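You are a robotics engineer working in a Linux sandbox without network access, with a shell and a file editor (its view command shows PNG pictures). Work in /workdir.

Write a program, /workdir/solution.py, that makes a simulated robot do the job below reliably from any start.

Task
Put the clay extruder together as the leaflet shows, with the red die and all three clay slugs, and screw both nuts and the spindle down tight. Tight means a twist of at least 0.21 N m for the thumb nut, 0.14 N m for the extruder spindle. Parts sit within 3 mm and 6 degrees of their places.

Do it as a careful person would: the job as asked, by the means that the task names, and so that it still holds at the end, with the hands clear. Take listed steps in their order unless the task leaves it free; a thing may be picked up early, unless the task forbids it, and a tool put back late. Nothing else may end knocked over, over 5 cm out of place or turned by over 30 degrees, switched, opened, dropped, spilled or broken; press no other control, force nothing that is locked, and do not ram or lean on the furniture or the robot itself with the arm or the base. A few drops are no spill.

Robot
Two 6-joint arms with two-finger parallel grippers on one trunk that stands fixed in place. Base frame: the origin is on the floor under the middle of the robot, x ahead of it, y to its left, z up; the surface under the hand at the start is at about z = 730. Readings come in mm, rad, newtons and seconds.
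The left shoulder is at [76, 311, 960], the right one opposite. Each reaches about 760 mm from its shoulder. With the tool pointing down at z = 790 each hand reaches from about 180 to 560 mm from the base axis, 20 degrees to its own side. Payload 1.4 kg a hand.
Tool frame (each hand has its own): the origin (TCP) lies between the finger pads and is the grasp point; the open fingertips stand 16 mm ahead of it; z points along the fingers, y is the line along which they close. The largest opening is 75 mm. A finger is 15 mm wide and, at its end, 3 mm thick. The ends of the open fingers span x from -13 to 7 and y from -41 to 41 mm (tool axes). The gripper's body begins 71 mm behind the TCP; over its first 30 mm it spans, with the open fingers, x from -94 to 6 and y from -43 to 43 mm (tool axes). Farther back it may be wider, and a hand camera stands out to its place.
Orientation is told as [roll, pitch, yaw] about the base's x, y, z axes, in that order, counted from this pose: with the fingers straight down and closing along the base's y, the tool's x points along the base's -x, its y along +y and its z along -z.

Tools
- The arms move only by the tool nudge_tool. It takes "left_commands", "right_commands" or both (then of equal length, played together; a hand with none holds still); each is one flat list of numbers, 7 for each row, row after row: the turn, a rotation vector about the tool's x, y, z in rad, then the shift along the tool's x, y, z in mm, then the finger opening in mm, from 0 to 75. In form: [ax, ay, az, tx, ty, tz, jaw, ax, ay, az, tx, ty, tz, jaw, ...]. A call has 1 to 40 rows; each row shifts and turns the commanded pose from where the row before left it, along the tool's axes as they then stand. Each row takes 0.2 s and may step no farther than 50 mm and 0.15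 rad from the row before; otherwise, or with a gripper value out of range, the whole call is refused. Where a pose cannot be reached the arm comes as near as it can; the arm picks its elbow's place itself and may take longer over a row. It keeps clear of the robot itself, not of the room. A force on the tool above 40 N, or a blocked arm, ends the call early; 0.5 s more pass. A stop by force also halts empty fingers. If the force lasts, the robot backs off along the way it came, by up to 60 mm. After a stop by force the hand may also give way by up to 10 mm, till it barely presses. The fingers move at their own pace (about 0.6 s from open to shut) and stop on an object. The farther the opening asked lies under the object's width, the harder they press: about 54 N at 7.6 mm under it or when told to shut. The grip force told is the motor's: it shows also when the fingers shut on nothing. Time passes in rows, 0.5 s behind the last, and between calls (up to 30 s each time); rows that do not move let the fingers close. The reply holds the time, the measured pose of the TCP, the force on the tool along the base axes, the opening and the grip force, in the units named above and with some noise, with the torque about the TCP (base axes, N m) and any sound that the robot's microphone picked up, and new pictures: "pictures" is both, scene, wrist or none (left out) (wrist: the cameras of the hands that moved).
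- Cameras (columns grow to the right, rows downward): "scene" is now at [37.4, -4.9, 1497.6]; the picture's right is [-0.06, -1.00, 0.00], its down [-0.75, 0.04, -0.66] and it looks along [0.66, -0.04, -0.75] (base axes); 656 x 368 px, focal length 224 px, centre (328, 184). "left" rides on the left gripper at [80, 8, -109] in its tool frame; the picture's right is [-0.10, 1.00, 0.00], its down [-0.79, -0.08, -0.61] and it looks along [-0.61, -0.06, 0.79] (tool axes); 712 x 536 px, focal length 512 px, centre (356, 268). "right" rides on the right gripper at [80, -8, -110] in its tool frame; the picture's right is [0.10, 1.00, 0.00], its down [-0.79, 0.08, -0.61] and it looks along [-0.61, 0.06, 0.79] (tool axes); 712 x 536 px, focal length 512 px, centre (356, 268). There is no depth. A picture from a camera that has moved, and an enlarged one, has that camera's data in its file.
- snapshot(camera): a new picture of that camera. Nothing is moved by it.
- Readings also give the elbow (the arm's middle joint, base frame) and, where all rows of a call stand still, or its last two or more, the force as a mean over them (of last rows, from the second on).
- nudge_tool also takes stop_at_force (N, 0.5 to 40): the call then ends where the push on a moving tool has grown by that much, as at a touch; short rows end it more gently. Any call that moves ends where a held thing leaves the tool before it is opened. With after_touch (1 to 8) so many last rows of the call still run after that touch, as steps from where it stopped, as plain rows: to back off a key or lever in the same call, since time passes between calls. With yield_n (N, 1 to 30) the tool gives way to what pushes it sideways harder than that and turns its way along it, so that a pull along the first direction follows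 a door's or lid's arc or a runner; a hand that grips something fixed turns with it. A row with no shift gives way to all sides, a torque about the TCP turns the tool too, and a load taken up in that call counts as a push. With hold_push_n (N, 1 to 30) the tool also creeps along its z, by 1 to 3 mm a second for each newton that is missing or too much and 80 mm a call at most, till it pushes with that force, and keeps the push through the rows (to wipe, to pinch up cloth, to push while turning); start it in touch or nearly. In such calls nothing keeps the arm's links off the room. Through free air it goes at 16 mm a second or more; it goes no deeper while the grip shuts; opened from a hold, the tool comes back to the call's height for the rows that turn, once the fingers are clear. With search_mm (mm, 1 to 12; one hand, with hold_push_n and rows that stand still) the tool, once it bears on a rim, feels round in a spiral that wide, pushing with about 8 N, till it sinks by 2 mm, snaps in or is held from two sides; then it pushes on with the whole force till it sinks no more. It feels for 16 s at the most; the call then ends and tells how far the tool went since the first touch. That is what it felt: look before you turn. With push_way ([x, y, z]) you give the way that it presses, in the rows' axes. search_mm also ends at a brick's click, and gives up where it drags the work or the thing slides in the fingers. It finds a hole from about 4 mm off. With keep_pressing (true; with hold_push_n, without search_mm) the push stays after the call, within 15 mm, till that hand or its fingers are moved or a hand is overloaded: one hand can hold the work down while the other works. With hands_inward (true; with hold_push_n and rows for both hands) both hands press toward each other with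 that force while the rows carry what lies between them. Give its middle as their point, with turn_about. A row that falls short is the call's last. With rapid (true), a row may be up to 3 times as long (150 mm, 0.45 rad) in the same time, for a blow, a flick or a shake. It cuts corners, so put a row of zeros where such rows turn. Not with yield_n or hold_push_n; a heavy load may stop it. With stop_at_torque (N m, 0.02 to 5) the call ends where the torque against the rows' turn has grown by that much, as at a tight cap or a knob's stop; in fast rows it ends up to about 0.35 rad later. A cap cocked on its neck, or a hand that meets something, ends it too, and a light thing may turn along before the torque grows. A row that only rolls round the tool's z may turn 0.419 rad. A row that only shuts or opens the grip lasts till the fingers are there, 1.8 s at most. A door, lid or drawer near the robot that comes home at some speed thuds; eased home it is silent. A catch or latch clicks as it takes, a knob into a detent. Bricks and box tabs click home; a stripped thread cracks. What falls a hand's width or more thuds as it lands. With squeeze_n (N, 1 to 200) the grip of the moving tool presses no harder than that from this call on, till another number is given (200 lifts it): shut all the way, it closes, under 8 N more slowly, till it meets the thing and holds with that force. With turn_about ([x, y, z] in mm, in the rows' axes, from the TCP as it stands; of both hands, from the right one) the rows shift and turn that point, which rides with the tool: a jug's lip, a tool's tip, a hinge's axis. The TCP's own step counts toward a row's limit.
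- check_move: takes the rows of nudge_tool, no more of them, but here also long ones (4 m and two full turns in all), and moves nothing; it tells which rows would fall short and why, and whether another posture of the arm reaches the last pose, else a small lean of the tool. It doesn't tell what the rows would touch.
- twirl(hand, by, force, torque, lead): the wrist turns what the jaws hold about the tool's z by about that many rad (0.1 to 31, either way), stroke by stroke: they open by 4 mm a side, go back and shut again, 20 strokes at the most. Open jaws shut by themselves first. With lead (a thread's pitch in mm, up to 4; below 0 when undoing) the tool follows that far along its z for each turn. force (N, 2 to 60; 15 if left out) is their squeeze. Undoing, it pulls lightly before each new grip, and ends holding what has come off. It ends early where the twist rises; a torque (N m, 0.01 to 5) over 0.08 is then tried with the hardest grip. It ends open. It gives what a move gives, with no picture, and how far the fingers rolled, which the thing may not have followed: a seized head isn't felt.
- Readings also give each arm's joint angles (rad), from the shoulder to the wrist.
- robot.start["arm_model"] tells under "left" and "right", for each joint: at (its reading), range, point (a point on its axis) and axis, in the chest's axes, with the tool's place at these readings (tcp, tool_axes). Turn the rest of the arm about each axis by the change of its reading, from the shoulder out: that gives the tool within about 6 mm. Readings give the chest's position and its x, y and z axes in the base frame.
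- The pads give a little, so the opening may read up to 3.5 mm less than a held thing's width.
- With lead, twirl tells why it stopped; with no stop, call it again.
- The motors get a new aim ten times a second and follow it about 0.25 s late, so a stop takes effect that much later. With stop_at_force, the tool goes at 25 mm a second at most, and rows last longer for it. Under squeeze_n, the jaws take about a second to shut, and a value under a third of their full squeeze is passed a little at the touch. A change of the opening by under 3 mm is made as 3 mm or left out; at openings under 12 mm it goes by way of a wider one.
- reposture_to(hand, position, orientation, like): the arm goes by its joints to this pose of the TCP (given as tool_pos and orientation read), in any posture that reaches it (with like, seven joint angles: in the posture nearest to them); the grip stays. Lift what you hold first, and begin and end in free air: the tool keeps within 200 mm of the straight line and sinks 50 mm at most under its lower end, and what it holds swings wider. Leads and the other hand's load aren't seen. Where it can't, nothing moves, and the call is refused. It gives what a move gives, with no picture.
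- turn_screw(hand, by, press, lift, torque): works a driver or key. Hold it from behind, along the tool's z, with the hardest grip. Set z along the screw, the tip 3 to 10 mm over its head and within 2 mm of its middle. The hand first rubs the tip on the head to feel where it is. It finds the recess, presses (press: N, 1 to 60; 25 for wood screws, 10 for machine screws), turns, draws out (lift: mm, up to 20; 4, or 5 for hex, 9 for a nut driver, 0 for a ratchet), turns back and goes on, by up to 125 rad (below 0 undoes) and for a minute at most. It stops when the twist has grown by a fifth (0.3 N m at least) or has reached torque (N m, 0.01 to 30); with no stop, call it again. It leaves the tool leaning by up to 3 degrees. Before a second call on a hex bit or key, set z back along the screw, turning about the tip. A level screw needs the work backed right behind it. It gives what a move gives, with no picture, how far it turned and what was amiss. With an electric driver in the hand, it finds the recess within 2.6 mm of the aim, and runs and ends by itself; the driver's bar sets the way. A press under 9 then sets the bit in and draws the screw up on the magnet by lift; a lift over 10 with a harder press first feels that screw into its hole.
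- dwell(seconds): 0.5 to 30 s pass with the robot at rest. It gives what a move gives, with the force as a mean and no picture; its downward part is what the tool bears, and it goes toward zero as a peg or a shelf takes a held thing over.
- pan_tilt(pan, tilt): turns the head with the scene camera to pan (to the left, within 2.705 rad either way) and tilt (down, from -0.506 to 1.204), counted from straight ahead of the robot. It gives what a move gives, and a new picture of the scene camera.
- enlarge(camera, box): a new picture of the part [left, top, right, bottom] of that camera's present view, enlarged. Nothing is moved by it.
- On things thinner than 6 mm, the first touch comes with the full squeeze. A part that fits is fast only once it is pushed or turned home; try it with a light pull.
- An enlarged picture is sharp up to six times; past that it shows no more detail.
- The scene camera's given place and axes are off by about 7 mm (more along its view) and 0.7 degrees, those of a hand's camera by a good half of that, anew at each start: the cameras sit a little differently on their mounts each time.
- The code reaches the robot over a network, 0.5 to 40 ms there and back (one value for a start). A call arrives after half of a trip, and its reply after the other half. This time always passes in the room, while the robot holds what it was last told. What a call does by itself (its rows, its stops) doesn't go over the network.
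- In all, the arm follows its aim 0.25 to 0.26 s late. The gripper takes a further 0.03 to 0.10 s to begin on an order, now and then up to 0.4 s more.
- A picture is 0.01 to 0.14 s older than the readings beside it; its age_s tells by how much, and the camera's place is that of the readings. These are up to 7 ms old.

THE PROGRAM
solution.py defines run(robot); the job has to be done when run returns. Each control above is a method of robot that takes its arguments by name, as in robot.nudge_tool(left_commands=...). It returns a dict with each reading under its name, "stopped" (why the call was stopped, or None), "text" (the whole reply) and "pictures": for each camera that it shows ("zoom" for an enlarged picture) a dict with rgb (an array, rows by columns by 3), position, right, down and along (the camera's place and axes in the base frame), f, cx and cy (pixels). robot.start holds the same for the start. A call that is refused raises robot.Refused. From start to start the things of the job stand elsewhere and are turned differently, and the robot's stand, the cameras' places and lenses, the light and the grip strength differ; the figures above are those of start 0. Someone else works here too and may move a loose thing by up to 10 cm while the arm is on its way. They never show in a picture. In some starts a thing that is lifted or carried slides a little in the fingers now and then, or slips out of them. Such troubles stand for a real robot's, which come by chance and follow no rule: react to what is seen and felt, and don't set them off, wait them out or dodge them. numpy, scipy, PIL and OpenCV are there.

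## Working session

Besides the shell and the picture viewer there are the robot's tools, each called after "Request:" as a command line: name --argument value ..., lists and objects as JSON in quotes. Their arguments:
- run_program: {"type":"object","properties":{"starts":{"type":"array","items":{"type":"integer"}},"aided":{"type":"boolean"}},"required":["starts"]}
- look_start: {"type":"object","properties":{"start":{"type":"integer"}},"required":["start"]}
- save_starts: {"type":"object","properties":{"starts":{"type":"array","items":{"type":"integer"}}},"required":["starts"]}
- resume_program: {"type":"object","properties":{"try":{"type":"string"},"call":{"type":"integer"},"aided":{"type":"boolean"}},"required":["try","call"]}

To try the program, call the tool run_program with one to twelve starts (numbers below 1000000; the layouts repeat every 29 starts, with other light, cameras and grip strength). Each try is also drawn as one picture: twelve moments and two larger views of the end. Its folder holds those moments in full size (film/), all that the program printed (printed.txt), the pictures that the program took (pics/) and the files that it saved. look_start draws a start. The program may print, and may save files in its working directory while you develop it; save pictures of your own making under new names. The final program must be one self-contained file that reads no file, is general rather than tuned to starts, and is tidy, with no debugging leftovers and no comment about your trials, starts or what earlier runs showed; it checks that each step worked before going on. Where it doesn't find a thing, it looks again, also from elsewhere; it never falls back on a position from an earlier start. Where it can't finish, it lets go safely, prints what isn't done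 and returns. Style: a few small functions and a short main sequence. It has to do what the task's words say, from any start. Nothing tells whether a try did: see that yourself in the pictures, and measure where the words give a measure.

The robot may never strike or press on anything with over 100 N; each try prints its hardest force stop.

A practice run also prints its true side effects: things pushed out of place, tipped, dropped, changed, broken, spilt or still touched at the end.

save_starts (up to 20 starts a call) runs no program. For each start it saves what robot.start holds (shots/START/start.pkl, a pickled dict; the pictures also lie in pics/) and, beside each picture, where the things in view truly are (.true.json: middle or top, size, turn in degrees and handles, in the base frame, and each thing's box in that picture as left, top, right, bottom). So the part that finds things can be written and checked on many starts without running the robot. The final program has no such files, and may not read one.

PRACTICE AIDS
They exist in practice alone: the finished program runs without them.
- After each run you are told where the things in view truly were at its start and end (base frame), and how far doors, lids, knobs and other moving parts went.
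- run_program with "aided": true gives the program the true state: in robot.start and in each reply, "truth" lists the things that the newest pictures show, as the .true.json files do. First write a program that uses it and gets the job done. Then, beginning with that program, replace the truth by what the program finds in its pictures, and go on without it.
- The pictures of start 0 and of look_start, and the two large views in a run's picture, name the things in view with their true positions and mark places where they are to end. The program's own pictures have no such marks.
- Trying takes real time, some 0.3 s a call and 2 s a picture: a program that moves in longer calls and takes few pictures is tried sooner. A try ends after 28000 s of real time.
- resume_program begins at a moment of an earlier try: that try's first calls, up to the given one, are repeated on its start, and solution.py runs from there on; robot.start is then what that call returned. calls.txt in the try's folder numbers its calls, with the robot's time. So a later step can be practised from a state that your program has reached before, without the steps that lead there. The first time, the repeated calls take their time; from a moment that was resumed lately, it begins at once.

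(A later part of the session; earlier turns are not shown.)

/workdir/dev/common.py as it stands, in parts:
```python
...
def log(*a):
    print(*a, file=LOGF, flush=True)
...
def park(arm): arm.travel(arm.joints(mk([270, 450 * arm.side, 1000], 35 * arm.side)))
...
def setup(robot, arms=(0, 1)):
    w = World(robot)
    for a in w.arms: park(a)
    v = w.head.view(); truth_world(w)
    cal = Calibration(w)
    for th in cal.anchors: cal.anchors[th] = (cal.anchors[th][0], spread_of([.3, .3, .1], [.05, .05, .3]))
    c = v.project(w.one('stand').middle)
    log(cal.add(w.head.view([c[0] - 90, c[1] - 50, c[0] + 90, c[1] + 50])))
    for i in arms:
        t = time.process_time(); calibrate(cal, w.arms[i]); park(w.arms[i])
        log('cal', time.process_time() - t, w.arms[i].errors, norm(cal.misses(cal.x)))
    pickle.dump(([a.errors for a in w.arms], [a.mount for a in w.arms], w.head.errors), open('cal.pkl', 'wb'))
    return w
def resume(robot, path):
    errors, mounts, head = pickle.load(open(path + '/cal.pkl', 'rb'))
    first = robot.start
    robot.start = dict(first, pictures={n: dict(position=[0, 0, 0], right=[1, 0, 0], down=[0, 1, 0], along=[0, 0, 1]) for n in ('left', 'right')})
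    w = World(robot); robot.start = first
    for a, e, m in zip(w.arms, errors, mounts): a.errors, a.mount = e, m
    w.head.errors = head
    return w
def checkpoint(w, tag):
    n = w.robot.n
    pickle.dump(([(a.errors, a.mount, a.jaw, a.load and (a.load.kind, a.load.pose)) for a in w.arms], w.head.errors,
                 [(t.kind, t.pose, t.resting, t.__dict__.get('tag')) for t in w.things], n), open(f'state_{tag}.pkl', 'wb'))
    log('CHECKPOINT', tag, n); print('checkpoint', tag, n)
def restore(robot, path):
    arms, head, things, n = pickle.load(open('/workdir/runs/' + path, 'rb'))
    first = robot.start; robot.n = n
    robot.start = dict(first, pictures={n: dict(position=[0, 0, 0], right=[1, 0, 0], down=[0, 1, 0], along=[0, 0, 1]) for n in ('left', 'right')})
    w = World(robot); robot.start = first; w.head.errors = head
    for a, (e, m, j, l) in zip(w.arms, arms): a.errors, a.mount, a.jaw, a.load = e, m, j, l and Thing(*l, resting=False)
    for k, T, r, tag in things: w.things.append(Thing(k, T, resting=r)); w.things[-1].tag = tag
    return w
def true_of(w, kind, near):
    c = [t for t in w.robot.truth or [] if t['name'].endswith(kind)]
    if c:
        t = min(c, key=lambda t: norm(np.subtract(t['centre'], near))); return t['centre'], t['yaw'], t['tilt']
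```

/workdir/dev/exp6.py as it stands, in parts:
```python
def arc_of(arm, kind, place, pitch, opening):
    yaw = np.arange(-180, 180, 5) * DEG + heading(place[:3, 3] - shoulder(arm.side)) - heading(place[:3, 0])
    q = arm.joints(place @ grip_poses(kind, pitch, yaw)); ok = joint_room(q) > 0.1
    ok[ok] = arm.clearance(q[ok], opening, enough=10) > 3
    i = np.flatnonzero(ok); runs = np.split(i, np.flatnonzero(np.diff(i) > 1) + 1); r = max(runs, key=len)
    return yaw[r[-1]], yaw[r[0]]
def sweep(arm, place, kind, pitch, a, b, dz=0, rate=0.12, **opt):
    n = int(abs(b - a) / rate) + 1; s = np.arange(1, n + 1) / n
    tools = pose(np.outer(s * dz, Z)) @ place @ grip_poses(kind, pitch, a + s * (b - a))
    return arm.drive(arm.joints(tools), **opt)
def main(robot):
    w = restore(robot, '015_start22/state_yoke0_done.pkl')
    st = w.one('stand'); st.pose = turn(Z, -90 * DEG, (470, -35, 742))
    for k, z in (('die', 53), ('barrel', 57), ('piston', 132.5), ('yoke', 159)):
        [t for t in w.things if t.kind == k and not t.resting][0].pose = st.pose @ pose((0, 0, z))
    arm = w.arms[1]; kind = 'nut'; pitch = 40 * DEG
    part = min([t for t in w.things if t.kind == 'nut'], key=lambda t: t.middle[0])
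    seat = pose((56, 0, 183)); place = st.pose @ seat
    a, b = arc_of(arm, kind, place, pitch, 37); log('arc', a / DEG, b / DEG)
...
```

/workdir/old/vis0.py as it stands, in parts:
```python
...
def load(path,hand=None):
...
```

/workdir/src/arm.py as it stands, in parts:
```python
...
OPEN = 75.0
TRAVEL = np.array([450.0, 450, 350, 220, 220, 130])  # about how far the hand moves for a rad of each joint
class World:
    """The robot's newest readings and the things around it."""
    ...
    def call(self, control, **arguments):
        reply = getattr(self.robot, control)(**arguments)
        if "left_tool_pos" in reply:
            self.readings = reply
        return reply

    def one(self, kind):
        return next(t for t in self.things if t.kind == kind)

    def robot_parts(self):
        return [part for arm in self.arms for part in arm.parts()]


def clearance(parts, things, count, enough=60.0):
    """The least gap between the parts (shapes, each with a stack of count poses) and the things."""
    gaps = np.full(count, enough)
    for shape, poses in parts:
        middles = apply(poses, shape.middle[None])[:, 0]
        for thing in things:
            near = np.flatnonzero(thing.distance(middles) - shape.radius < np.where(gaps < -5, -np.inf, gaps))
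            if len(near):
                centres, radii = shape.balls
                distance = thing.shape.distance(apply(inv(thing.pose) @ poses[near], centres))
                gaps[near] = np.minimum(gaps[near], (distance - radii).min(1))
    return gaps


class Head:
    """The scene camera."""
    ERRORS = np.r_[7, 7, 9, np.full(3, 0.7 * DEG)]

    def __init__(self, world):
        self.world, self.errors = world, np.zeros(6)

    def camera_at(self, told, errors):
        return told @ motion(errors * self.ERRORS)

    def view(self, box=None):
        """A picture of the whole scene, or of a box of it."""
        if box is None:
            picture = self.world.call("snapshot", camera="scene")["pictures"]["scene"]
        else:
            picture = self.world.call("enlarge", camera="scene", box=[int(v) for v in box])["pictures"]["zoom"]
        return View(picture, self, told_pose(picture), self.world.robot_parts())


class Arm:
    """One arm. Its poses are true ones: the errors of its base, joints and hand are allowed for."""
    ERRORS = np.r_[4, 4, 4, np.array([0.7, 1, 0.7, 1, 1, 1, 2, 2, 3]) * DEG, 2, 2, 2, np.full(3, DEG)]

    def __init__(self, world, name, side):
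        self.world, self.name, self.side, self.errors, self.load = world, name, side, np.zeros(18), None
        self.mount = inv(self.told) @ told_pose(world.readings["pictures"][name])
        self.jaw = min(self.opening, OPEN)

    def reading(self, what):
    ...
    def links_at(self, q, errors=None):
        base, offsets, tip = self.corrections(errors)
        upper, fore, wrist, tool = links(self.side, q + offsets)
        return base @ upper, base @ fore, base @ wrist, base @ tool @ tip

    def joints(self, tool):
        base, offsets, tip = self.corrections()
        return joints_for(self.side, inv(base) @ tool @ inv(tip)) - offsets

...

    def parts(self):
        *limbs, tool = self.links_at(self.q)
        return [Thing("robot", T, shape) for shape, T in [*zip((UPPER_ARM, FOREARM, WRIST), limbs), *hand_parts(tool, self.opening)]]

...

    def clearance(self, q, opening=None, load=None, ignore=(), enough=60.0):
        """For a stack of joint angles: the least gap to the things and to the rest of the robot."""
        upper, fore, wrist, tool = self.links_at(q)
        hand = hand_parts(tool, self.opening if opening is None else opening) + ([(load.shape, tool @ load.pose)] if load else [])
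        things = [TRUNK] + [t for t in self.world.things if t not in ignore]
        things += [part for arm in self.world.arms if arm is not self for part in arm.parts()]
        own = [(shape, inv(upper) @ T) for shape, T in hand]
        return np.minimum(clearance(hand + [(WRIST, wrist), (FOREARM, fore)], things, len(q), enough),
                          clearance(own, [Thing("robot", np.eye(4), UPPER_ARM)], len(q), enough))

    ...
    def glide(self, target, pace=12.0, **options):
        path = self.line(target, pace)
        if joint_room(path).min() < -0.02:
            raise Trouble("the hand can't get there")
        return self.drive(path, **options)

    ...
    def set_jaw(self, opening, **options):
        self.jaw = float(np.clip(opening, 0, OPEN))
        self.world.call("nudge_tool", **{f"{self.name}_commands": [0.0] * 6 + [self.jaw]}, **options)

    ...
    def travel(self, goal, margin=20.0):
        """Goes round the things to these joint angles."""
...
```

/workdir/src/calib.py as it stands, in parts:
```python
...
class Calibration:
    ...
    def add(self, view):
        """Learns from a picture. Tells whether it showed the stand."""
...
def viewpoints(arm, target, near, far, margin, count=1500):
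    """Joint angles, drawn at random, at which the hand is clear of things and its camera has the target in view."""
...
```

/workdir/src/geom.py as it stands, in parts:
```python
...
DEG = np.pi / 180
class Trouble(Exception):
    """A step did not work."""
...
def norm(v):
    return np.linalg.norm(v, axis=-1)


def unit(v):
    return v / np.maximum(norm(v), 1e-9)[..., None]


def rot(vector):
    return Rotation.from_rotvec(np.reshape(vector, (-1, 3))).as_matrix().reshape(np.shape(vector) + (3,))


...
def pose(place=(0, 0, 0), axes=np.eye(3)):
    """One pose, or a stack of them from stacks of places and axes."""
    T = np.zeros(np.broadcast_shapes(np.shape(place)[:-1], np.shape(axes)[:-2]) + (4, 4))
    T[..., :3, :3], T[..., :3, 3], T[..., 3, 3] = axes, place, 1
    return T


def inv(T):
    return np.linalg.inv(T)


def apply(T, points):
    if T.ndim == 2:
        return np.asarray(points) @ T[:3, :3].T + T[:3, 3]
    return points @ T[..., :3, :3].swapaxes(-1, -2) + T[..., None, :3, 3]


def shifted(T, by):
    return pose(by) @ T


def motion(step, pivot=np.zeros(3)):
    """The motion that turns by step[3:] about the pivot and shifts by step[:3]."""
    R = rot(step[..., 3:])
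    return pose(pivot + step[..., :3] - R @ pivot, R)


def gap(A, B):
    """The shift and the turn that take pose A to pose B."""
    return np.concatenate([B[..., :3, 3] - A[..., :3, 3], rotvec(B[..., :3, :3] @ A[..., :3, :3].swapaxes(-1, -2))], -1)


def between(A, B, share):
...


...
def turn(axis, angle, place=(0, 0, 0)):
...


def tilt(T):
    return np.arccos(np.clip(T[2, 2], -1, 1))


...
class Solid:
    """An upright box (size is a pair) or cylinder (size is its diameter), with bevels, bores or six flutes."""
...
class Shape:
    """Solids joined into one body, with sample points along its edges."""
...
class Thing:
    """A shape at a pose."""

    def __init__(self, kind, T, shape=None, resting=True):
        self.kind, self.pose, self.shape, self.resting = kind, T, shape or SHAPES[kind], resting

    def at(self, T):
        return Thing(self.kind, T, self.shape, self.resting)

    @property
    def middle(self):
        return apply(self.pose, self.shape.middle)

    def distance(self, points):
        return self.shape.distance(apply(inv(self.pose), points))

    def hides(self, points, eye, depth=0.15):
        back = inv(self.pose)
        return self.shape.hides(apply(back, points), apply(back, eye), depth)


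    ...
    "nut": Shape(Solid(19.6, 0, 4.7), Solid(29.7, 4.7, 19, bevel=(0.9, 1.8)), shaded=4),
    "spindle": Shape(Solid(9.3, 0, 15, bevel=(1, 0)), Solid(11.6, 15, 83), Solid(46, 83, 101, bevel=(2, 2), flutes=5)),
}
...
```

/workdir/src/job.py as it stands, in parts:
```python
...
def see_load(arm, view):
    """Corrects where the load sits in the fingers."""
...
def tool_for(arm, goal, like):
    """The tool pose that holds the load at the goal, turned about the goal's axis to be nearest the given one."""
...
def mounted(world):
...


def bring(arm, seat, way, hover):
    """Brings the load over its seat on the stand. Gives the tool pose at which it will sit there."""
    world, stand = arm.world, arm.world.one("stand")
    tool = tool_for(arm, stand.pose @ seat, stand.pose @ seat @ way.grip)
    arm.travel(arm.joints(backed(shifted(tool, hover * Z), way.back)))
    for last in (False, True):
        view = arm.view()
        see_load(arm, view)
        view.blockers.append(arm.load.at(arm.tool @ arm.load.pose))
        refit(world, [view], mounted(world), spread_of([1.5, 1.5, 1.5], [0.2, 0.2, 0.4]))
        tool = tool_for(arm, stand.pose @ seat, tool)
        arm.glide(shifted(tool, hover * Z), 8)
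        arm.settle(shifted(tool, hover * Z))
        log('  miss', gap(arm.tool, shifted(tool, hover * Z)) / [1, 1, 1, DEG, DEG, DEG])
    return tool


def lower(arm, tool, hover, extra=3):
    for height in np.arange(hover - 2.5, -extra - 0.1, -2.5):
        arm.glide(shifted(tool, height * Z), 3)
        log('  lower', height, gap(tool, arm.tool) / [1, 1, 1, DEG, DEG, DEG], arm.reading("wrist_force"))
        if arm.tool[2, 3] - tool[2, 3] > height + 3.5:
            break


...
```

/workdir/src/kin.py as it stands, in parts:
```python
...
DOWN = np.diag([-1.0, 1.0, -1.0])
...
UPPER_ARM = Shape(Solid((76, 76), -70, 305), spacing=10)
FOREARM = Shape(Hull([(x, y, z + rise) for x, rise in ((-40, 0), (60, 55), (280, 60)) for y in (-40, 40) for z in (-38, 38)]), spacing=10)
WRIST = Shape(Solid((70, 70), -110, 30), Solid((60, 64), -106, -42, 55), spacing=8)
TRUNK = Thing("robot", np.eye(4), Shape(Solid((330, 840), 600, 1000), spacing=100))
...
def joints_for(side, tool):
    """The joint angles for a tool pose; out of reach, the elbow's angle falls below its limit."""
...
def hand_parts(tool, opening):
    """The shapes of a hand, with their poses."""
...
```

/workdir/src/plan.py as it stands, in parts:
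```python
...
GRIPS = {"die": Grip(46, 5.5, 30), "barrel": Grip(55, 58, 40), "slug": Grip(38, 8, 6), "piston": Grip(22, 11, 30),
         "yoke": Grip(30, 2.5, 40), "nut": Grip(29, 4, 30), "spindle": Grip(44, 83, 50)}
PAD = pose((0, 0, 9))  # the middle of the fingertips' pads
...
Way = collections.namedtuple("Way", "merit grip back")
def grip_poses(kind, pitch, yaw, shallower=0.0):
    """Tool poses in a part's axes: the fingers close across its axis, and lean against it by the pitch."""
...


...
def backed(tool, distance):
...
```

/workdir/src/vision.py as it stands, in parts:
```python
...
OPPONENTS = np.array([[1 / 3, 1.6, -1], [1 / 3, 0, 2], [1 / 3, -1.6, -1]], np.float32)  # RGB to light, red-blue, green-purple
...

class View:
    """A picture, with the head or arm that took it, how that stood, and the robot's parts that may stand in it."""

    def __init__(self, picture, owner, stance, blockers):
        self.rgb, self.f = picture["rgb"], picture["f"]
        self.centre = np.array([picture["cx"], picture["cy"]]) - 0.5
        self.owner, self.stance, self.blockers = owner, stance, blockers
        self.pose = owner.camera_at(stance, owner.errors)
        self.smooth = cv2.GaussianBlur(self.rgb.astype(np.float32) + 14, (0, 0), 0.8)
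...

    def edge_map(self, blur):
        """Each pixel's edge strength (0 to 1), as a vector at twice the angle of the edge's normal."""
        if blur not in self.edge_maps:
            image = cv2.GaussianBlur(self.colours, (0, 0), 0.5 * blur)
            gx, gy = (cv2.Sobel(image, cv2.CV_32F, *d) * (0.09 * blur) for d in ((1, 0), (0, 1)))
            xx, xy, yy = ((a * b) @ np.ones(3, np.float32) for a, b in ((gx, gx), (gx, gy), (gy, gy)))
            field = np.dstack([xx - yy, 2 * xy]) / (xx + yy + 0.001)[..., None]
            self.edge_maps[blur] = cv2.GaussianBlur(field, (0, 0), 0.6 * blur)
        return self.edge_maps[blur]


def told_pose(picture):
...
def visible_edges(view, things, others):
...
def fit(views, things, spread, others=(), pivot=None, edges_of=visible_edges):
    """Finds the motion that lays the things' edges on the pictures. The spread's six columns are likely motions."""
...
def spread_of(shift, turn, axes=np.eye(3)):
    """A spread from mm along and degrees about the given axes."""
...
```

View /tmp/m.png

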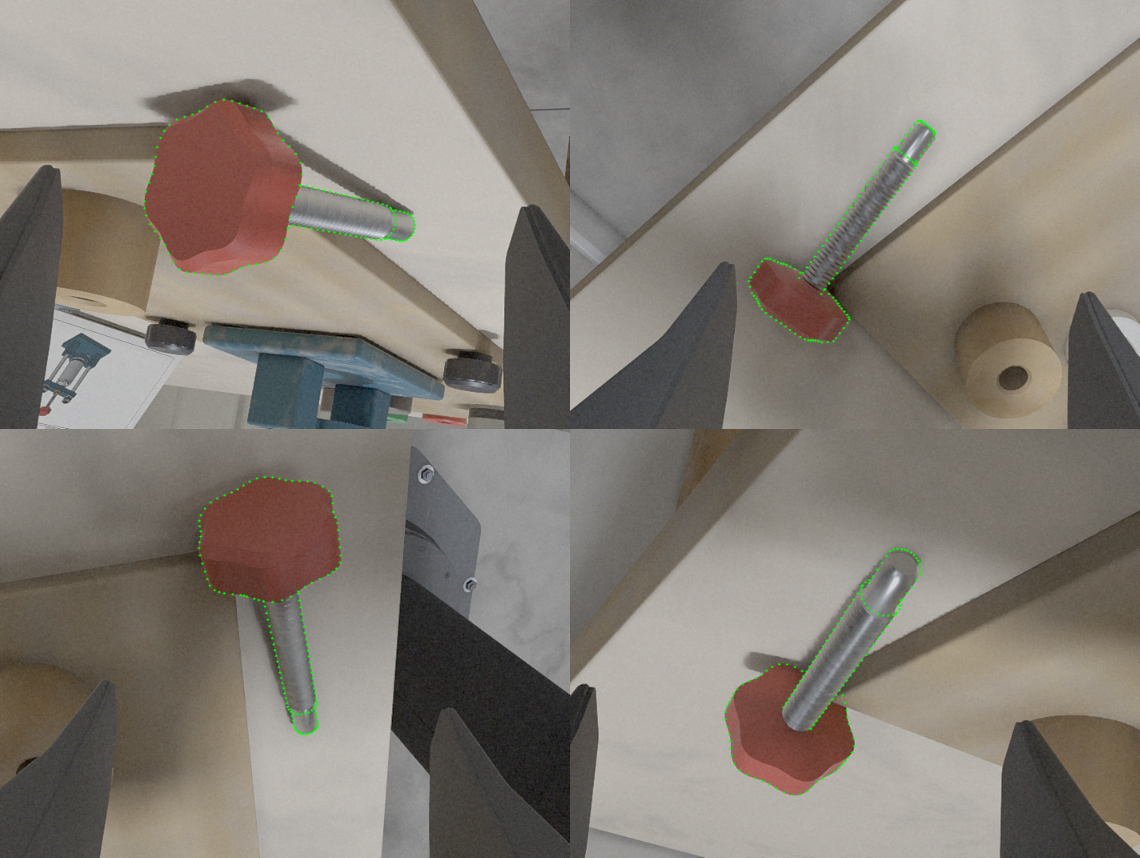

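```bash
cd /workdir && python - <<'E'
s=open('src/geom.py').read()
s=s.replace('Shape(Solid(9.3, 0, 15, bevel=(1, 0)), Solid(11.6, 15, 83), Solid(46, 83, 101, bevel=(2, 2), flutes=5))','Shape(Solid(9.9, 0, 15, bevel=(1, 0)), Solid(11.9, 15, 85.5), Solid(45.7, 85.5, 101, bevel=(0.7, 3), flutes=2.75))')
s=s.replace('''    def distance(self, points):
        return self.shape.distance(apply(inv(self.pose), points))
''','''    @property
    def points(self):
        return apply(self.pose, self.shape.points)

    def distance(self, points):
        return self.shape.distance(apply(inv(self.pose), points))
''')
open('src/geom.py','w').write(s)

s=open('src/vision.py').read()
a=s.index('class View:');b=s.index('    def edge_map(self, blur):')
s=s[:a]+'''class Sight:
    """A camera with the lens of a picture, at a pose, with the robot's parts that may stand in its view."""

    def __init__(self, picture, T, blockers):
        self.f, self.centre = picture["f"], np.array([picture["cx"], picture["cy"]]) - 0.5
        self.size, self.pose, self.blockers = np.array(picture["rgb"].shape[1::-1]), T, blockers

    @property
    def eye(self):
        return self.pose[:3, 3]

    def project(self, points):
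        q = apply(inv(self.pose), points)
        return self.f * q[..., :2] / np.maximum(q[..., 2:], 1) + self.centre

    def frames(self, points, border=3):
        pixels = self.project(points)
        return ((pixels >= border) & (pixels < self.size - border)).all(-1)

    def box(self, points, margin):
        """The part of the picture that holds the points, with a margin in mm."""
        pixels, margin = self.project(points), margin * self.f / norm(points.mean(0) - self.eye)
        low = np.clip(pixels.min(0) - margin, 0, self.size - 40)
        return [int(v) for v in (*low, *np.clip(pixels.max(0) + margin, low + 40, self.size))]

    def move(self, by):
        self.pose, self.blockers = by @ self.pose, [t.at(by @ t.pose) for t in self.blockers]


class View(Sight):
    """A picture, with the head or arm that took it and how that stood."""

    def __init__(self, picture, owner, stance, blockers):
        super().__init__(picture, owner.camera_at(stance, owner.errors), blockers)
        self.owner, self.stance, self.edge_maps = owner, stance, {}
        self.smooth = cv2.GaussianBlur(picture["rgb"].astype(np.float32) + 14, (0, 0), 0.8)
        self.colours = np.log(self.smooth) @ OPPONENTS

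'''+s[b:]
open('src/vision.py','w').write(s)

s=open('src/arm.py').read()
a=s.index('    def robot_parts');b=s.index('def clearance(')
s=s[:a]+'''    def robot_parts(self, without=None):
        return [part for arm in self.arms if arm is not without for part in arm.parts(arm.q)]

    def picture(self, camera, box):
        if box:
            return self.call("enlarge", camera=camera, box=box)["pictures"]["zoom"]
        return self.call("snapshot", camera=camera)["pictures"][camera]


'''+s[b:]
a=s.index('class Head:');b=s.index('class Arm:')
s=s[:a]+'''class Head:
    """The scene camera."""
    ERRORS = np.r_[7, 7, 9, np.full(3, 0.7 * DEG)]

    def __init__(self, world):
        self.world, self.errors, self.lens = world, np.zeros(6), world.readings["pictures"]["scene"]

    def camera_at(self, told, errors):
        return told @ motion(errors * self.ERRORS)

    def sight(self):
        return Sight(self.lens, self.camera_at(told_pose(self.lens), self.errors), self.world.robot_parts())

    def view(self, points=None, margin=10):
        """A picture of everything, or a close one of some points."""
        picture = self.world.picture("scene", points is not None and self.sight().box(points, margin))
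        return View(picture, self, told_pose(picture), self.world.robot_parts())


'''+s[b:]
s=s.replace('''        self.mount = inv(self.told) @ told_pose(world.readings["pictures"][name])
        self.jaw = min(self.opening, OPEN)
''','''        self.lens, self.jaw = world.readings["pictures"][name], min(self.opening, OPEN)
        self.mount = inv(self.told) @ told_pose(self.lens)

    @property
    def other(self):
        return next(arm for arm in self.world.arms if arm is not self)

    @property
    def held(self):
        return self.load.at(self.tool @ self.load.pose)
''')
a=s.index('    def parts(self):');b=s.index('    def clearance(self, q')
s=s[:a]+'''    def parts(self, q):
        *limbs, tool = self.links_at(q)
        return [Thing("robot", T, shape) for shape, T in [*zip((UPPER_ARM, FOREARM, WRIST), limbs), *hand_parts(tool, self.opening)]]

    def sight(self, q):
        return Sight(self.lens, self.camera_at(q), self.parts(q) + self.world.robot_parts(without=self))

    def view(self, points=None, margin=10):
        """A picture of everything, or a close one of some points."""
        picture = self.world.picture(self.name, points is not None and self.sight(self.q).box(points, margin))
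        return View(picture, self, self.q, self.world.robot_parts())

'''+s[b:]
s=s.replace('''        things = [TRUNK] + [t for t in self.world.things if t not in ignore]
        things += [part for arm in self.world.arms if arm is not self for part in arm.parts()]
''','''        things = [TRUNK] + [t for t in self.world.things if t not in ignore]
        if self.other not in ignore:
            things += self.other.parts(self.other.q) + ([self.other.held] if self.other.load else [])
''')
open('src/arm.py','w').write(s)

s=open('src/job.py').read()
a=s.index('def bring(');b=s.index('def lower(')
s=s[:a]+'''def near_points(things, place, radius):
    points = np.concatenate([t.points for t in things])
    return points[norm(points - place) < radius]


def telling(sight, things, others, direction, place, radius):
    """How well the edges that a camera sees near a place show a shift in this direction."""
    points, tangents, weights = visible_edges(sight, things, others)
    across = unit(np.cross(tangents, points - sight.eye)) @ direction
    return (weights * across ** 2 * (norm(points - place) < radius)).sum()


def watch(arm, seat):
    """Sends the free hand to where its camera best sees what the holding hand's camera can't: the depth."""
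    world, free, held = arm.world, arm.other, arm.held
    group, loose = mounted(world), [t for t in world.things if t.resting and t.kind not in ("stand", "board", "table")]
    depth = unit(held.middle - arm.camera_at(arm.q)[:3, 3])
    if free.jaw < OPEN:
        free.set_jaw(OPEN)
    choices = viewpoints(free, (held.middle + seat[:3, 3]) / 2, 200, 380, 35)
    lines = free.camera_at(choices)[:, :3, 3] - held.middle
    promise = norm(np.cross(unit(lines), depth)) - norm(lines) / 1000 - norm((choices - free.q) * TRAVEL) / 4000

    def worth(i):
        sight = free.sight(choices[i])
        seen = min(telling(sight, [held], group + loose, depth, held.middle, 80), telling(sight, group, loose + [held], depth, seat[:3, 3], 70))
        return promise[i] + np.log(min(seen, 80) + 0.1)

    if len(choices):
        best = max(np.argsort(-promise)[:120:3], key=worth)
        log('  watch', len(choices), promise[best], np.exp(worth(best) - promise[best]), lines[best])
        free.travel(choices[best], margin=30)


def anchored_view(arm, points, others):
    """A close picture, with its camera's pose corrected by the stand. None if the stand doesn't show where it should."""
    group, view = mounted(arm.world), arm.view(points)
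    others = others + [t for t in arm.world.things if t not in group]
    found = fit([view], group, spread_of(2, 0.4), others, pivot=points.mean(0))
    log('  anchor', arm.name, round(found.score, 2), gap(pose(points.mean(0)), found.move @ pose(points.mean(0))) / [1, 1, 1, DEG, DEG, DEG])
    view.move(inv(found.move))
    return view if found.score > 0.45 else None


def sight_load(arm, seat):
    """Where the load truly is, as both hands' cameras see it against the stand."""
    world, held = arm.world, arm.held
    points = np.r_[held.points, near_points(mounted(world), seat[:3, 3], 70)]
    own, second = (anchored_view(a, points, [held]) for a in (arm, arm.other))
    if not own:
        raise Trouble("the stand isn't where it was")
    tool = own.pose @ inv(arm.mount)
    pad, held = (tool @ PAD)[:3, 3], arm.load.at(tool @ arm.load.pose)
    found = fit([v for v in (own, second) if v], [held], spread_of([2, 0.7, 2], [0.7, 3, 0.7], tool[:3, :3]), world.things, pivot=pad)
    log('  load', round(found.score, 2), gap(pose(pad), found.move @ pose(pad)) @ np.kron(np.eye(2), tool[:3, :3]) / [1, 1, 1, DEG, DEG, DEG])
    if found.score < 0.4:
        raise Trouble(f"the {held.kind} isn't in the fingers as it should be")
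    arm.load.pose = inv(tool) @ found.move @ held.pose
    return found.move @ held.pose


def twin(kind, goal, like):
    """The goal, turned about its axis as the part allows, to be nearest the given pose."""
    T = inv(goal) @ like
    return goal @ turn(Z, np.pi * (T[0, 0] < 0) if kind == "yoke" else np.arctan2(T[1, 0] - T[0, 1], T[0, 0] + T[1, 1]))


def bring(arm, seat, way, hover):
    """Brings the load over its seat. Gives the tool pose at which it will sit there."""
    tool = tool_for(arm, seat, seat @ way.grip)
    arm.travel(arm.joints(backed(shifted(tool, hover * Z), way.back)))
    see_load(arm, arm.view(arm.held.points))
    arm.glide(shifted(tool_for(arm, seat, tool), hover * Z), 8)
    watch(arm, seat)
    for _ in range(3):
        seen = sight_load(arm, seat)
        log('  truth', true_of(arm.world, arm.load.kind, seen[:3, 3]), apply(seen, arm.load.shape.middle), tilt(seen) / DEG)
        tool = twin(arm.load.kind, seat, seen) @ inv(seen) @ arm.tool
        miss = gap(arm.tool, shifted(tool, hover * Z))
        if norm(miss[:2]) < 3 and norm(miss[3:]) < 2 * DEG:
            break
        arm.glide(shifted(tool, hover * Z), 4)
    return tool


'''+s[b:]
open('src/job.py','w').write(s)

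s=open('dev/common.py').read()
a=s.index('def resume(');b=s.index('def checkpoint(')
s=s[:a]+s[b:]
a=s.index('def checkpoint(');b=s.index('def true_of(')
s=s[:a]+'''def checkpoint(w, tag):
    n = w.robot.n; lens = lambda o: dict(o.lens, rgb=o.lens['rgb'].shape)
    pickle.dump(([(a.errors, a.mount, a.jaw, a.load and (a.load.kind, a.load.pose)) for a in w.arms], w.head.errors,
                 [(t.kind, t.pose, t.resting, t.__dict__.get('tag')) for t in w.things], n, [lens(o) for o in (w.head, *w.arms)]), open(f'state_{tag}.pkl', 'wb'))
    log('CHECKPOINT', tag, n)
def restore(robot, path):
    arms, head, things, n, *lens = pickle.load(open('/workdir/runs/' + path, 'rb'))
    first = robot.start; robot.n = n
    if lens: pics = {k: dict(l, rgb=np.zeros(l['rgb'], np.uint8)) for k, l in zip(('scene', 'left', 'right'), lens[0])}
    else: pics = pickle.load(open('/workdir/shots/%s/start.pkl' % path.split('start')[1].split('/')[0], 'rb'))['pictures']
    robot.start = dict(first, pictures=pics)
    w = World(robot); robot.start = first; w.head.errors = head
    for a, (e, m, j, l) in zip(w.arms, arms): a.errors, a.mount, a.jaw, a.load = e, m, j, l and Thing(*l, resting=False)
    for k, T, r, tag in things: w.things.append(Thing(k, T, resting=r)); w.things[-1].tag = tag
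    return w
'''+s[b:]
s=s.replace("c = v.project(w.one('stand').middle)\n    log(cal.add(w.head.view([c[0] - 90, c[1] - 50, c[0] + 90, c[1] + 50])))","log(cal.add(w.head.view(w.one('stand').points, 100)))")
open('dev/common.py','w').write(s)

s=open('dev/exp6.py').read()
s=s[:s.index('def main')]+'''def strokes(w, arm, kind, place, pitch, a0, a, b, count, **opt):
    width = GRIPS[kind].width
    for k in range(count):
        m = (a + b) / 2
        for u, v in ((a if k else a0, m), (m, b)):
            sweep(arm, shifted(place, -2 * Z), kind, pitch, u, v, **opt)
            log('   miss', gap(place @ grip_poses(kind, pitch, v), arm.tool) / [1, 1, 1, DEG, DEG, DEG])
        arm.set_jaw(width + 9); arm.load = None
        arm.view(place[None, :3, 3], 40); log('  truth open', true_of(w, kind, arm.tool[:3, 3]))
        log('   miss', gap(place @ grip_poses(kind, pitch, b), arm.tool) / [1, 1, 1, DEG, DEG, DEG])
        sweep(arm, place, kind, pitch, b, a)
        log('   miss', gap(place @ grip_poses(kind, pitch, a), arm.tool) / [1, 1, 1, DEG, DEG, DEG])
        arm.set_jaw(0)
        log('   miss', gap(place @ grip_poses(kind, pitch, a), arm.tool) / [1, 1, 1, DEG, DEG, DEG])
        place = shifted(place, (a - b) / 2 / np.pi * -1.25 * Z)
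def main(robot):
    w = restore(robot, '017_start22/state_nut_hover.pkl')
    st = w.one('stand'); st.pose = turn(Z, -90 * DEG, (470, -35, 742))
    for k, z in (('die', 53), ('barrel', 57), ('piston', 133), ('yoke', 160)):
        [t for t in w.things if t.kind == k and not t.resting][0].pose = st.pose @ pose((0, 0, z))
    arm = w.arms[1]; kind = 'nut'; pitch = 40 * DEG
    seat = st.pose @ pose((56, 0, 182)); load = arm.load; arm.load = None
    a, b = arc_of(arm, kind, seat, pitch, 37); log('arc', a / DEG, b / DEG); a0 = a - 45 * DEG; arm.load = load
    tool = bring(arm, seat, Way(1, grip_poses(kind, pitch, a0), 12), 10)
    checkpoint(w, 'nut_hover')
    lower(arm, tool, 10, 8)
    seen = sight_load(arm, seat); log('  truth', true_of(w, kind, arm.tool[:3, 3]), apply(seen, arm.load.shape.middle), tilt(seen) / DEG)
    park(arm.other)
    checkpoint(w, 'nut_down')
    place = pose(arm.held.pose[:3, 3], seat[:3, :3]); log(place[:3, 3], gap(place @ grip_poses(kind, pitch, a0), arm.tool))
    strokes(w, arm, kind, place, pitch, a0, a, b, 5)
    checkpoint(w, 'nut_5')
'''
s=s.replace("tools = pose(np.outer(s * dz, Z)) @ place @ grip_poses(kind, pitch, a + s * (b - a))","tools = pose(np.outer(s * dz, Z)) @ place @ grip_poses(kind, pitch, a + s * (b - a))\n    if norm(gap(arm.tool, tools[0])[3:]) > 0.148: tools = np.r_[between(arm.tool, tools[0], np.array([.5])), tools]")
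open('dev/exp6.py','w').write(s)
E
cat > tools/lg.sh <<'E'
#!/bin/bash
# compact view of a run's log: lg.sh run [first line]
tail -n +${2:-1} /workdir/runs/$1/log.txt | grep -v -E "^#[0-9]+ (snapshot|enlarge)" | sed -E "s/nudge_tool \{'(l|r)[a-z]+_commands': /\1/; s/ None  ?\[.*//; s/, /,/g" | cut -c1-${3:-200}
E
chmod +x tools/lg.sh; python tools/build.py dev/common.py dev/exp6.py
```

```text
built 1201 lines
```

Request:
resume_program --try "017_start22" --call 270 --aided true

```text
start 22: the program ran to its end; ended at 416 s after 47 calls; force stops 0; side effects: extruder nut is still touched; picture: runs/021_start22/film.png
truly, at the start (base frame, mm): extruder stand middle [470.0, -35.0, 834.0], turned -90.0 degrees; extruder die middle [514.0, 345.0, 737.0], turned 115.0 degrees; extruder barrel middle [412.0, 181.0, 784.0], turned -1.0 degrees; clay slug middle [561.0, 67.0, 753.0], turned -175.0 degrees; clay slug middle [474.0, 78.0, 753.0], turned -179.0 degrees; clay slug middle [556.0, 180.0, 753.0], turned -168.0 degrees; extruder piston middle [471.0, -280.0, 753.0], turned 167.0 degrees; extruder yoke middle [544.0, -261.0, 752.0], turned -108.0 degrees; thumb nut middle [364.0, -80.0, 751.0], turned -88.0 degrees; thumb nut middle [552.0, -101.0, 751.0], turned 1.0 degrees; extruder spindle middle [343.0, -333.0, 745.0], turned 148.0 degrees; extruder die middle [394.0, 258.0, 749.0], turned -90.0 degrees; extruder board middle [470.0, -35.0, 753.0], turned -90.0 degrees; extruder die middle [546.0, 258.0, 749.0], turned -90.0 degrees
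truly, at the end (base frame, mm): extruder stand middle [467.0, -37.0, 834.0], turned -93.0 degrees; extruder barrel middle [468.0, -36.0, 841.0], turned -42.0 degrees; extruder piston middle [468.0, -36.0, 886.0], turned -75.0 degrees; extruder yoke middle [468.0, -37.0, 912.0], turned -93.0 degrees; thumb nut middle [465.0, -92.0, 931.0], turned -8.0 degrees; extruder spindle middle [343.0, -333.0, 745.0], turned 146.0 degrees; extruder board middle [470.0, -35.0, 753.0], turned -90.0 degrees; leaflet middle [778.0, -114.0, 863.0], turned -87.0 degrees; extruder die middle [394.0, 258.0, 749.0], turned -90.0 degrees; extruder die middle [546.0, 258.0, 749.0], turned -90.0 degrees
```

```bash
cd /workdir && tools/lg.sh 021_start22
```

```text
arc 192.0104904398196 42.01049043981958
#271 r2} t=330.5 [460.6,-104.6,960.9] F[0.7,0.3,0.3] M[-0.01,0.03,-0.01] o=28.9 g=26.1
  load 0.83 [-1.05  0.28  1.34  0.03  0.15 -0.03]
#273 r2} t=331.7 [464.7,-100.4,955.2] F[1.5,0.4,-0.4] M[0.02,0.03,0.01] o=28.9 g=26.4
#274 l1} t=332.6 [266.1,448.3,999.8] F[-1.1,-0.3,0.1] M[0.0,0.01,0.01] o=75.0 g=0.0
  watch 176 0.5658252616729041 46.12018258668846 [-200.98  103.79  -22.21]
#275 l26} t=339.5 [382.2,-62.3,951.0] F[-0.2,0.6,0.9] M[-0.02,0.01,-0.03] o=75.0 g=0.0
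  anchor right 0.83 [-0.38  1.62 -0.31  0.34 -0.34  0.11]
  anchor left 0.84 [-1.84 -0.76 -1.34 -0.55 -0.37  0.07]
  load 0.74 [-0.62 -0.12  1.37  0.   -1.58  0.01]
  truth ([471.0,-92.0,944.0],-83.0,1) [470.74 -91.85 944.36] 1.2017497846889256
CHECKPOINT nut_hover 277
#278 r2} t=341.2 [463.6,-99.5,951.5] F[-2.0,0.1,-0.8] M[0.0,-0.01,0.02] o=28.9 g=25.7
  lower 7.5 [ 0.25 -0.1   8.28  0.39  0.02  0.18] [-2.   0.1 -0.8]
#279 r2} t=342.2 [463.3,-98.5,946.7] F[2.9,1.1,0.3] M[0.01,0.04,-0.05] o=28.9 g=26.3
  lower 5.0 [-0.04  0.87  3.5  -0.18 -0.13 -0.23] [2.9 1.1 0.3]
#280 r1} t=342.9 [463.0,-99.4,945.9] F[-0.9,-0.3,-0.5] M[0.01,0.03,0.01] o=28.9 g=25.9
  lower 2.5 [-0.31 -0.05  2.66 -0.24  0.15 -0.26] [-0.9 -0.3 -0.5]
#281 r1} t=343.7 [463.9,-100.6,943.6] F[-0.8,-0.6,0.6] M[0.0,0.01,-0.01] o=28.9 g=26.1
  lower 0.0 [ 0.61 -1.27  0.4  -0.07  0.   -0.08] [-0.8 -0.6  0.6]
#282 r2} t=344.6 [463.4,-99.3,942.5] F[-0.1,-1.2,5.5] M[-0.06,0.05,-0.02] o=28.9 g=26.0
  lower -2.5 [ 0.11  0.03 -0.71  0.12 -0.04  0.11] [-0.1 -1.2  5.5]
#283 r2} t=345.5 [462.8,-99.0,941.2] F[-3.6,-4.3,10.5] M[-0.03,-0.01,0.05] o=28.9 g=25.8
  lower -5.0 [-0.5   0.31 -2.    0.36 -0.19  0.09] [-3.6 -4.3 10.5]
#284 r2} t=346.4 [463.2,-99.0,940.2] F[-6.1,-5.6,16.1] M[0.02,-0.08,-0.04] o=28.9 g=26.0
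  lower -7.5 [-0.1   0.29 -2.98  0.64 -0.3   0.23] [-6.1 -5.6 16.1]
  anchor right 0.83 [-0.63  2.11 -2.87  0.22 -0.11  0.3 ]
  anchor left 0.84 [-1.45 -0.51 -1.51 -0.56 -0.32  0.08]
  load 0.78 [ 0.07  0.12 -0.21  0.08  0.88 -0.07]
  truth ([470.0,-91.0,933.0],-83.0,0) [469.72 -91.33 933.22] 0.13731308050663557
#287 l30} t=353.8 [273.4,449.5,999.1] F[1.5,-0.2,0.0] M[0.0,0.0,0.0] o=75.0 g=0.1
CHECKPOINT nut_down 287
[469.27 -88.95 920.8 ] [-0.96 -2.02  1.22  0.01 -0.    0.01]
#288 r5} t=355.3 [463.7,-94.7,938.1] F[-12.4,-6.2,19.3] M[-0.06,-0.1,0.04] o=29.0 g=26.8
   miss [-0.11 -1.7  -0.69 -0.8  -0.22  0.66]
#289 r11} t=358.1 [470.5,-89.6,940.9] F[-4.8,2.2,14.2] M[-0.15,0.14,-0.01] o=29.0 g=27.2
   miss [-0.03 -2.86 -0.18 -2.2  -0.43  0.52]
#290 r1} t=358.9 [471.7,-89.0,932.5] F[-0.7,-0.5,3.8] M[0.0,-0.08,0.02] o=38.0 g=0.0
  truth open ([470.0,-91.0,933.0],175.0,0)
   miss [ 1.23 -2.32 -8.6  -1.84  0.07 -0.01]
#292 r22} t=363.9 [466.9,-97.2,936.9] F[-2.6,-1.6,-0.3] M[-0.01,0.03,-0.01] o=38.0 g=0.1
   miss [-1.07  3.45 -3.45  1.32  0.42 -1.09]
#293 r1} t=365.0 [467.6,-96.9,936.6] F[0.0,0.9,0.0] M[-0.02,0.05,-0.01] o=28.9 g=27.1
   miss [-0.38  3.77 -3.72  1.66  0.27 -0.65]
#294 r11} t=367.7 [468.7,-91.6,935.4] F[4.9,2.8,1.0] M[-0.04,0.02,0.07] o=28.9 g=26.5
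   miss [ 4.82  1.32 -2.79  0.56 -0.93  0.31]
#295 r11} t=370.4 [467.2,-92.8,938.0] F[3.5,-3.2,0.6] M[0.12,-0.01,0.05] o=29.0 g=27.0
   miss [-3.32 -6.06 -2.62 -0.99  0.49 -0.81]
#296 r1} t=371.6 [466.2,-89.1,939.3] F[-0.2,-1.0,-1.3] M[-0.06,0.01,-0.02] o=38.0 g=0.0
  truth open ([464.0,-93.0,932.0],28.0,0)
   miss [-4.33 -2.34 -1.37 -0.54  0.56 -0.56]
#298 r22} t=376.6 [465.7,-99.9,939.5] F[1.8,0.9,0.7] M[0.04,0.05,-0.01] o=38.0 g=0.0
   miss [-2.25  0.89 -0.48  0.01  0.69 -0.09]
#299 r1} t=377.9 [462.8,-100.5,939.7] F[-3.1,-1.4,-0.8] M[-0.03,0.09,-0.03] o=29.0 g=27.7
   miss [-5.13  0.29 -0.44 -0.05  1.57  0.06]
#300 r11} t=380.6 [462.5,-93.7,936.7] F[-2.2,-3.4,7.5] M[0.14,0.22,0.07] o=29.0 g=26.9
   miss [-1.33 -0.78 -1.15  0.33  0.39  0.08]
#301 r11} t=383.4 [467.9,-92.7,938.5] F[-5.4,-4.4,-0.4] M[0.24,-0.37,0.01] o=29.0 g=28.0
   miss [-2.59 -5.97 -1.57 -1.74  0.69 -0.2 ]
#302 r1} t=384.2 [470.7,-90.0,938.4] F[-1.0,-1.2,1.7] M[0.05,0.04,-0.05] o=38.2 g=0.5
  truth open ([465.0,-93.0,932.0],-120.0,0)
   miss [ 0.18 -3.27 -1.66 -1.4  -0.31 -0.1 ]
#304 r22} t=389.2 [466.3,-95.8,938.4] F[-3.6,0.5,-1.5] M[-0.02,-0.04,0.03] o=38.1 g=0.8
   miss [-1.71  4.94 -0.96  1.51  0.48 -0.07]
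#305 r1} t=390.5 [462.8,-97.0,938.5] F[-1.2,1.2,2.0] M[-0.05,0.01,-0.02] o=29.1 g=27.4
   miss [-5.17  3.71 -1.04  1.39  1.64 -0.22]
#306 r11} t=393.2 [467.1,-92.1,934.7] F[-4.5,-1.7,7.2] M[0.13,0.15,0.08] o=29.1 g=28.1
   miss [ 3.24  0.85 -2.42 -0.08 -1.23  0.7 ]
#307 r11} t=395.9 [470.4,-95.3,937.5] F[-5.3,-4.1,-0.1] M[0.19,-0.09,0.07] o=29.1 g=28.1
   miss [-0.08 -8.59 -1.98 -2.25  0.13 -0.17]
#308 r1} t=396.8 [473.4,-92.9,938.0] F[-2.6,-2.3,-0.2] M[0.0,0.0,-0.01] o=38.3 g=0.6
  truth open ([465.0,-93.0,931.0],111.0,0)
   miss [ 2.9  -6.19 -1.47 -1.65 -0.66 -0.05]
#310 r22} t=401.8 [466.2,-94.8,939.1] F[-3.9,-1.8,-1.5] M[0.05,-0.04,-0.04] o=38.2 g=0.4
   miss [-1.81  5.92  0.27  1.52  0.57 -0.51]
#311 r1} t=403.3 [462.7,-95.9,938.8] F[0.3,-0.6,3.9] M[-0.07,0.14,0.02] o=29.1 g=27.7
   miss [-5.28  4.8  -0.19  1.36  1.46 -0.54]
#312 r11} t=406.1 [468.1,-92.3,935.3] F[-3.3,-2.8,7.0] M[0.04,0.07,0.02] o=29.1 g=27.1
   miss [ 4.24  0.63 -1.3   0.41 -1.17  0.7 ]
#313 r11} t=408.8 [470.9,-95.6,938.2] F[-2.6,-5.7,0.3] M[0.14,-0.1,0.03] o=29.0 g=26.9
   miss [ 0.37 -8.87 -0.76 -2.68 -0.42 -0.39]
#314 r1} t=409.7 [472.5,-92.1,937.2] F[-0.6,-0.5,0.3] M[-0.01,-0.02,0.01] o=38.1 g=0.1
  truth open ([465.0,-92.0,931.0],-25.0,0)
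   miss [ 1.98 -5.39 -1.77 -1.8  -0.93 -0.12]
#316 r22} t=414.6 [466.4,-95.5,937.6] F[-2.6,0.4,-2.0] M[-0.01,0.01,-0.03] o=38.1 g=0.8
   miss [-1.59  5.17 -0.71  1.75  0.75 -0.7 ]
#317 r1} t=415.8 [462.9,-96.7,937.7] F[-2.6,-0.8,1.2] M[-0.04,-0.09,0.03] o=29.0 g=27.3
   miss [-5.06  3.97 -0.81  1.57  1.86 -0.6 ]
CHECKPOINT nut_5 317
```

```bash
cd /workdir && cat > tools/cmd.py <<'E'
import sys;sys.path.insert(0,'/workdir/tools')
from dv import *
def told(r,h): return pose(r[h+'_tool_pos'],Rotation.from_euler('xyz',r[h+'_orientation']).as_matrix()@DOWN)
def chain(spec):
    L=[]
    for run,n in spec:
        l=pickle.load(open(f'runs/{run}/log.pkl','rb'));L+=l[:n-len(L)] if n else l
    return L
if __name__=='__main__':
  L=chain([('014_start22',34),('015_start22',245),('017_start22',270),('021_start22',0)])
  st=pickle.load(open('shots/22/start.pkl','rb'))
  for h,side in(('right',-1),):
    C=told(st,h)
    for n,(name,k,r) in enumerate(L,1):
        if h+'_commands' not in k: continue
        for row in np.reshape(k[h+'_commands'],(-1,7)): C=C@pose(row[3:6],rot(row[:3]))
        M=told(r,h)
        if n<34 or n>245: print(n,len(k[h+'_commands'])//7,gap(C,M)[:3],(joints_for(side,M)-joints_for(side,C))/DEG,r[h+'_wrist_force'])
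E
python tools/cmd.py | awk 'NR%2==1 || NR>36'
```

```text
2 9 [ 0.5  1.2 -0.6] [ 0.32  0.19 -0.02  0.12  0.12  0.21] [-0.3, -1.3, -0.3]
22 4 [-0.67 -0.02  1.28] [-0.08 -0.23  0.04  0.14 -0.22 -0.09] [-0.6, 0.3, 0.2]
26 16 [ 0.27 -0.73 -1.58] [-0.09 -0.15  0.58 -0.46  0.09  0.22] [0.8, 1.0, 0.0]
30 6 [-0.12 -1.52 -0.68] [-0.11 -0.22  0.5  -0.23  0.09 -0.26] [1.9, 1.2, 1.2]
246 1 [-0.02 -0.98 -0.71] [-0.02 -0.27  0.46 -0.37  0.36  0.06] [0.0, 0.1, 0.4]
249 4 [-2.   -1.34  0.44] [-0.13 -0.41  0.67 -0.34 -0.31 -0.32] [-1.2, -0.7, 0.4]
251 1 [-0.13 -1.75  0.08] [-0.19 -0.17  0.07  0.32  0.03 -0.18] [0.2, 0.2, -1.3]
253 1 [-1.24 -1.3  -0.89] [ 0.03 -0.04  0.31 -0.12  0.19 -0.11] [0.0, 0.8, 0.9]
255 1 [-0.15 -1.17 -0.33] [-0.07 -0.05  0.22 -0.17  0.09 -0.29] [-1.2, -0.2, 0.2]
258 15 [-1.33 -2.23 -0.28] [-0.18 -0.62  0.91 -0.47  0.12  0.01] [-1.4, -0.9, -0.5]
261 1 [-0.14 -2.31 -1.24] [-0.21  0.21 -0.25  0.65  0.09 -0.35] [0.4, -0.1, 0.1]
263 1 [-0.5  -2.23 -0.62] [-0.26  0.09 -0.19  0.66 -0.2  -0.64] [1.2, 0.0, -0.4]
266 1 [-0.19 -0.87  0.57] [-0.17 -0.31  0.41 -0.35 -0.18  0.17] [-1.8, -0.1, -0.6]
268 1 [-0.72 -2.12 -0.37] [-0.24 -0.08  0.08  0.35 -0.09 -0.2 ] [1.5, 0.1, -0.6]
270 1 [ 0.46 -1.17  0.2 ] [-0.1   0.09 -0.26  0.36  0.1  -0.23] [-0.3, 0.7, 0.2]
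273 2 [-0.11 -1.83  1.62] [-0.2  -0.21 -0.12  0.41 -0.03 -0.26] [1.5, 0.4, -0.4]
279 2 [-0.59 -1.06 -0.53] [-0.09 -0.17  0.33 -0.11 -0.   -0.13] [2.9, 1.1, 0.3]
281 1 [-0.31 -2.39  0.04] [-0.15 -0.11 -0.02  0.39  0.35 -0.02] [-0.8, -0.6, 0.6]
283 2 [-0.67 -2.11  4.8 ] [-0.26 -0.61 -0.24  0.76 -0.13 -0.08] [-3.6, -4.3, 10.5]
284 2 [-0.71 -1.83  9.29] [-0.45 -1.13 -0.28  0.84 -0.77 -0.15] [-6.1, -5.6, 16.1]
288 5 [-0.74 -3.23 10.65] [-0.44 -1.42 -0.36  1.2  -0.58 -1.02] [-12.4, -6.2, 19.3]
289 11 [-0.85 -6.01 12.5 ] [ 0.22 -1.58  0.51  0.5   2.22 -1.55] [-4.8, 2.2, 14.2]
290 1 [ 0.35 -5.41  4.1 ] [-0.   -0.7   0.74 -0.13  1.67 -1.08] [-0.7, -0.5, 3.8]
292 22 [-0.62 -1.62  0.93] [-0.02 -0.51  0.51 -0.24  0.47  0.41] [-2.6, -1.6, -0.3]
293 1 [ 0.08 -1.32  0.63] [-0.11 -0.25  0.23 -0.04  0.14 -0.25] [0.0, 0.9, 0.0]
294 11 [ 4.92  0.01 -0.31] [-0.35  0.09  0.56 -1.92 -0.38 -0.61] [4.9, 2.8, 1.0]
295 11 [ 1.53 -6.08 -0.85] [-0.45 -0.89  1.94 -1.34  0.83 -0.08] [3.5, -3.2, 0.6]
296 1 [ 0.53 -2.38  0.45] [-0.13 -0.79  1.36 -1.01  0.43  0.04] [-0.2, -1.0, -1.3]
298 22 [-1.77 -1.48  0.12] [-0.1  -0.71  1.16 -0.52  0.05  0.22] [1.8, 0.9, 0.7]
299 1 [-4.67 -2.08  0.32] [-0.14 -0.44  0.73  0.66 -0.16 -0.03] [-3.1, -1.4, -0.8]
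300 11 [-6.07 -2.85  1.19] [-0.29 -0.73  0.17  1.65 -0.78  0.29] [-2.2, -3.4, 7.5]
301 11 [-8.62 -8.84  1.44] [-0.24 -0.52  0.47  2.56  0.02 -0.05] [-5.4, -4.4, -0.4]
302 1 [-5.82 -6.14  1.34] [-0.07 -0.61  0.76  1.39  0.35  0.03] [-1.0, -1.2, 1.7]
304 22 [-7.48 -1.12  0.66] [-0.11 -0.77  1.36  0.63 -0.74  0.18] [-3.6, 0.5, -1.5]
305 1 [-10.98  -2.32   0.76] [-0.21 -0.59  1.1   1.82 -0.96  0.24] [-1.2, 1.2, 2.0]
306 11 [-7.85 -1.49  0.15] [-0.05 -0.81  0.42  1.62 -0.84  0.17] [-4.5, -1.7, 7.2]
307 11 [ -7.9  -10.05   0.  ] [-0.17 -0.9   1.65  1.4   0.76 -0.57] [-5.3, -4.1, -0.1]
308 1 [-4.9  -7.65  0.5 ] [-0.16 -1.01  1.76  0.32  0.74 -0.71] [-2.6, -2.3, -0.2]
310 22 [-6.59 -1.67  1.06] [-0.09 -0.62  0.89  0.89 -0.37  0.19] [-3.9, -1.8, -1.5]
311 1 [-10.09  -2.77   0.76] [-0.13 -0.64  1.02  1.71 -0.48  0.16] [0.3, -0.6, 3.9]
312 11 [-5.98 -2.17  1.25] [-0.26 -0.82  0.36  1.32 -1.01 -0.12] [-3.3, -2.8, 7.0]
313 11 [ -5.58 -11.04   2.37] [-0.17 -1.1   1.72  1.04  1.55 -0.52] [-2.6, -5.7, 0.3]
314 1 [-3.98 -7.54  1.37] [-0.08 -1.36  2.31 -0.35  1.14 -0.72] [-0.6, -0.5, 0.3]
316 22 [-5.46 -2.25  0.91] [-0.22 -0.96  1.54  0.11 -0.41  0.2 ] [-2.6, 0.4, -2.0]
317 1 [-8.96 -3.45  1.01] [-0.29 -0.64  1.02  1.59 -0.59 -0.05] [-2.6, -0.8, 1.2]
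```

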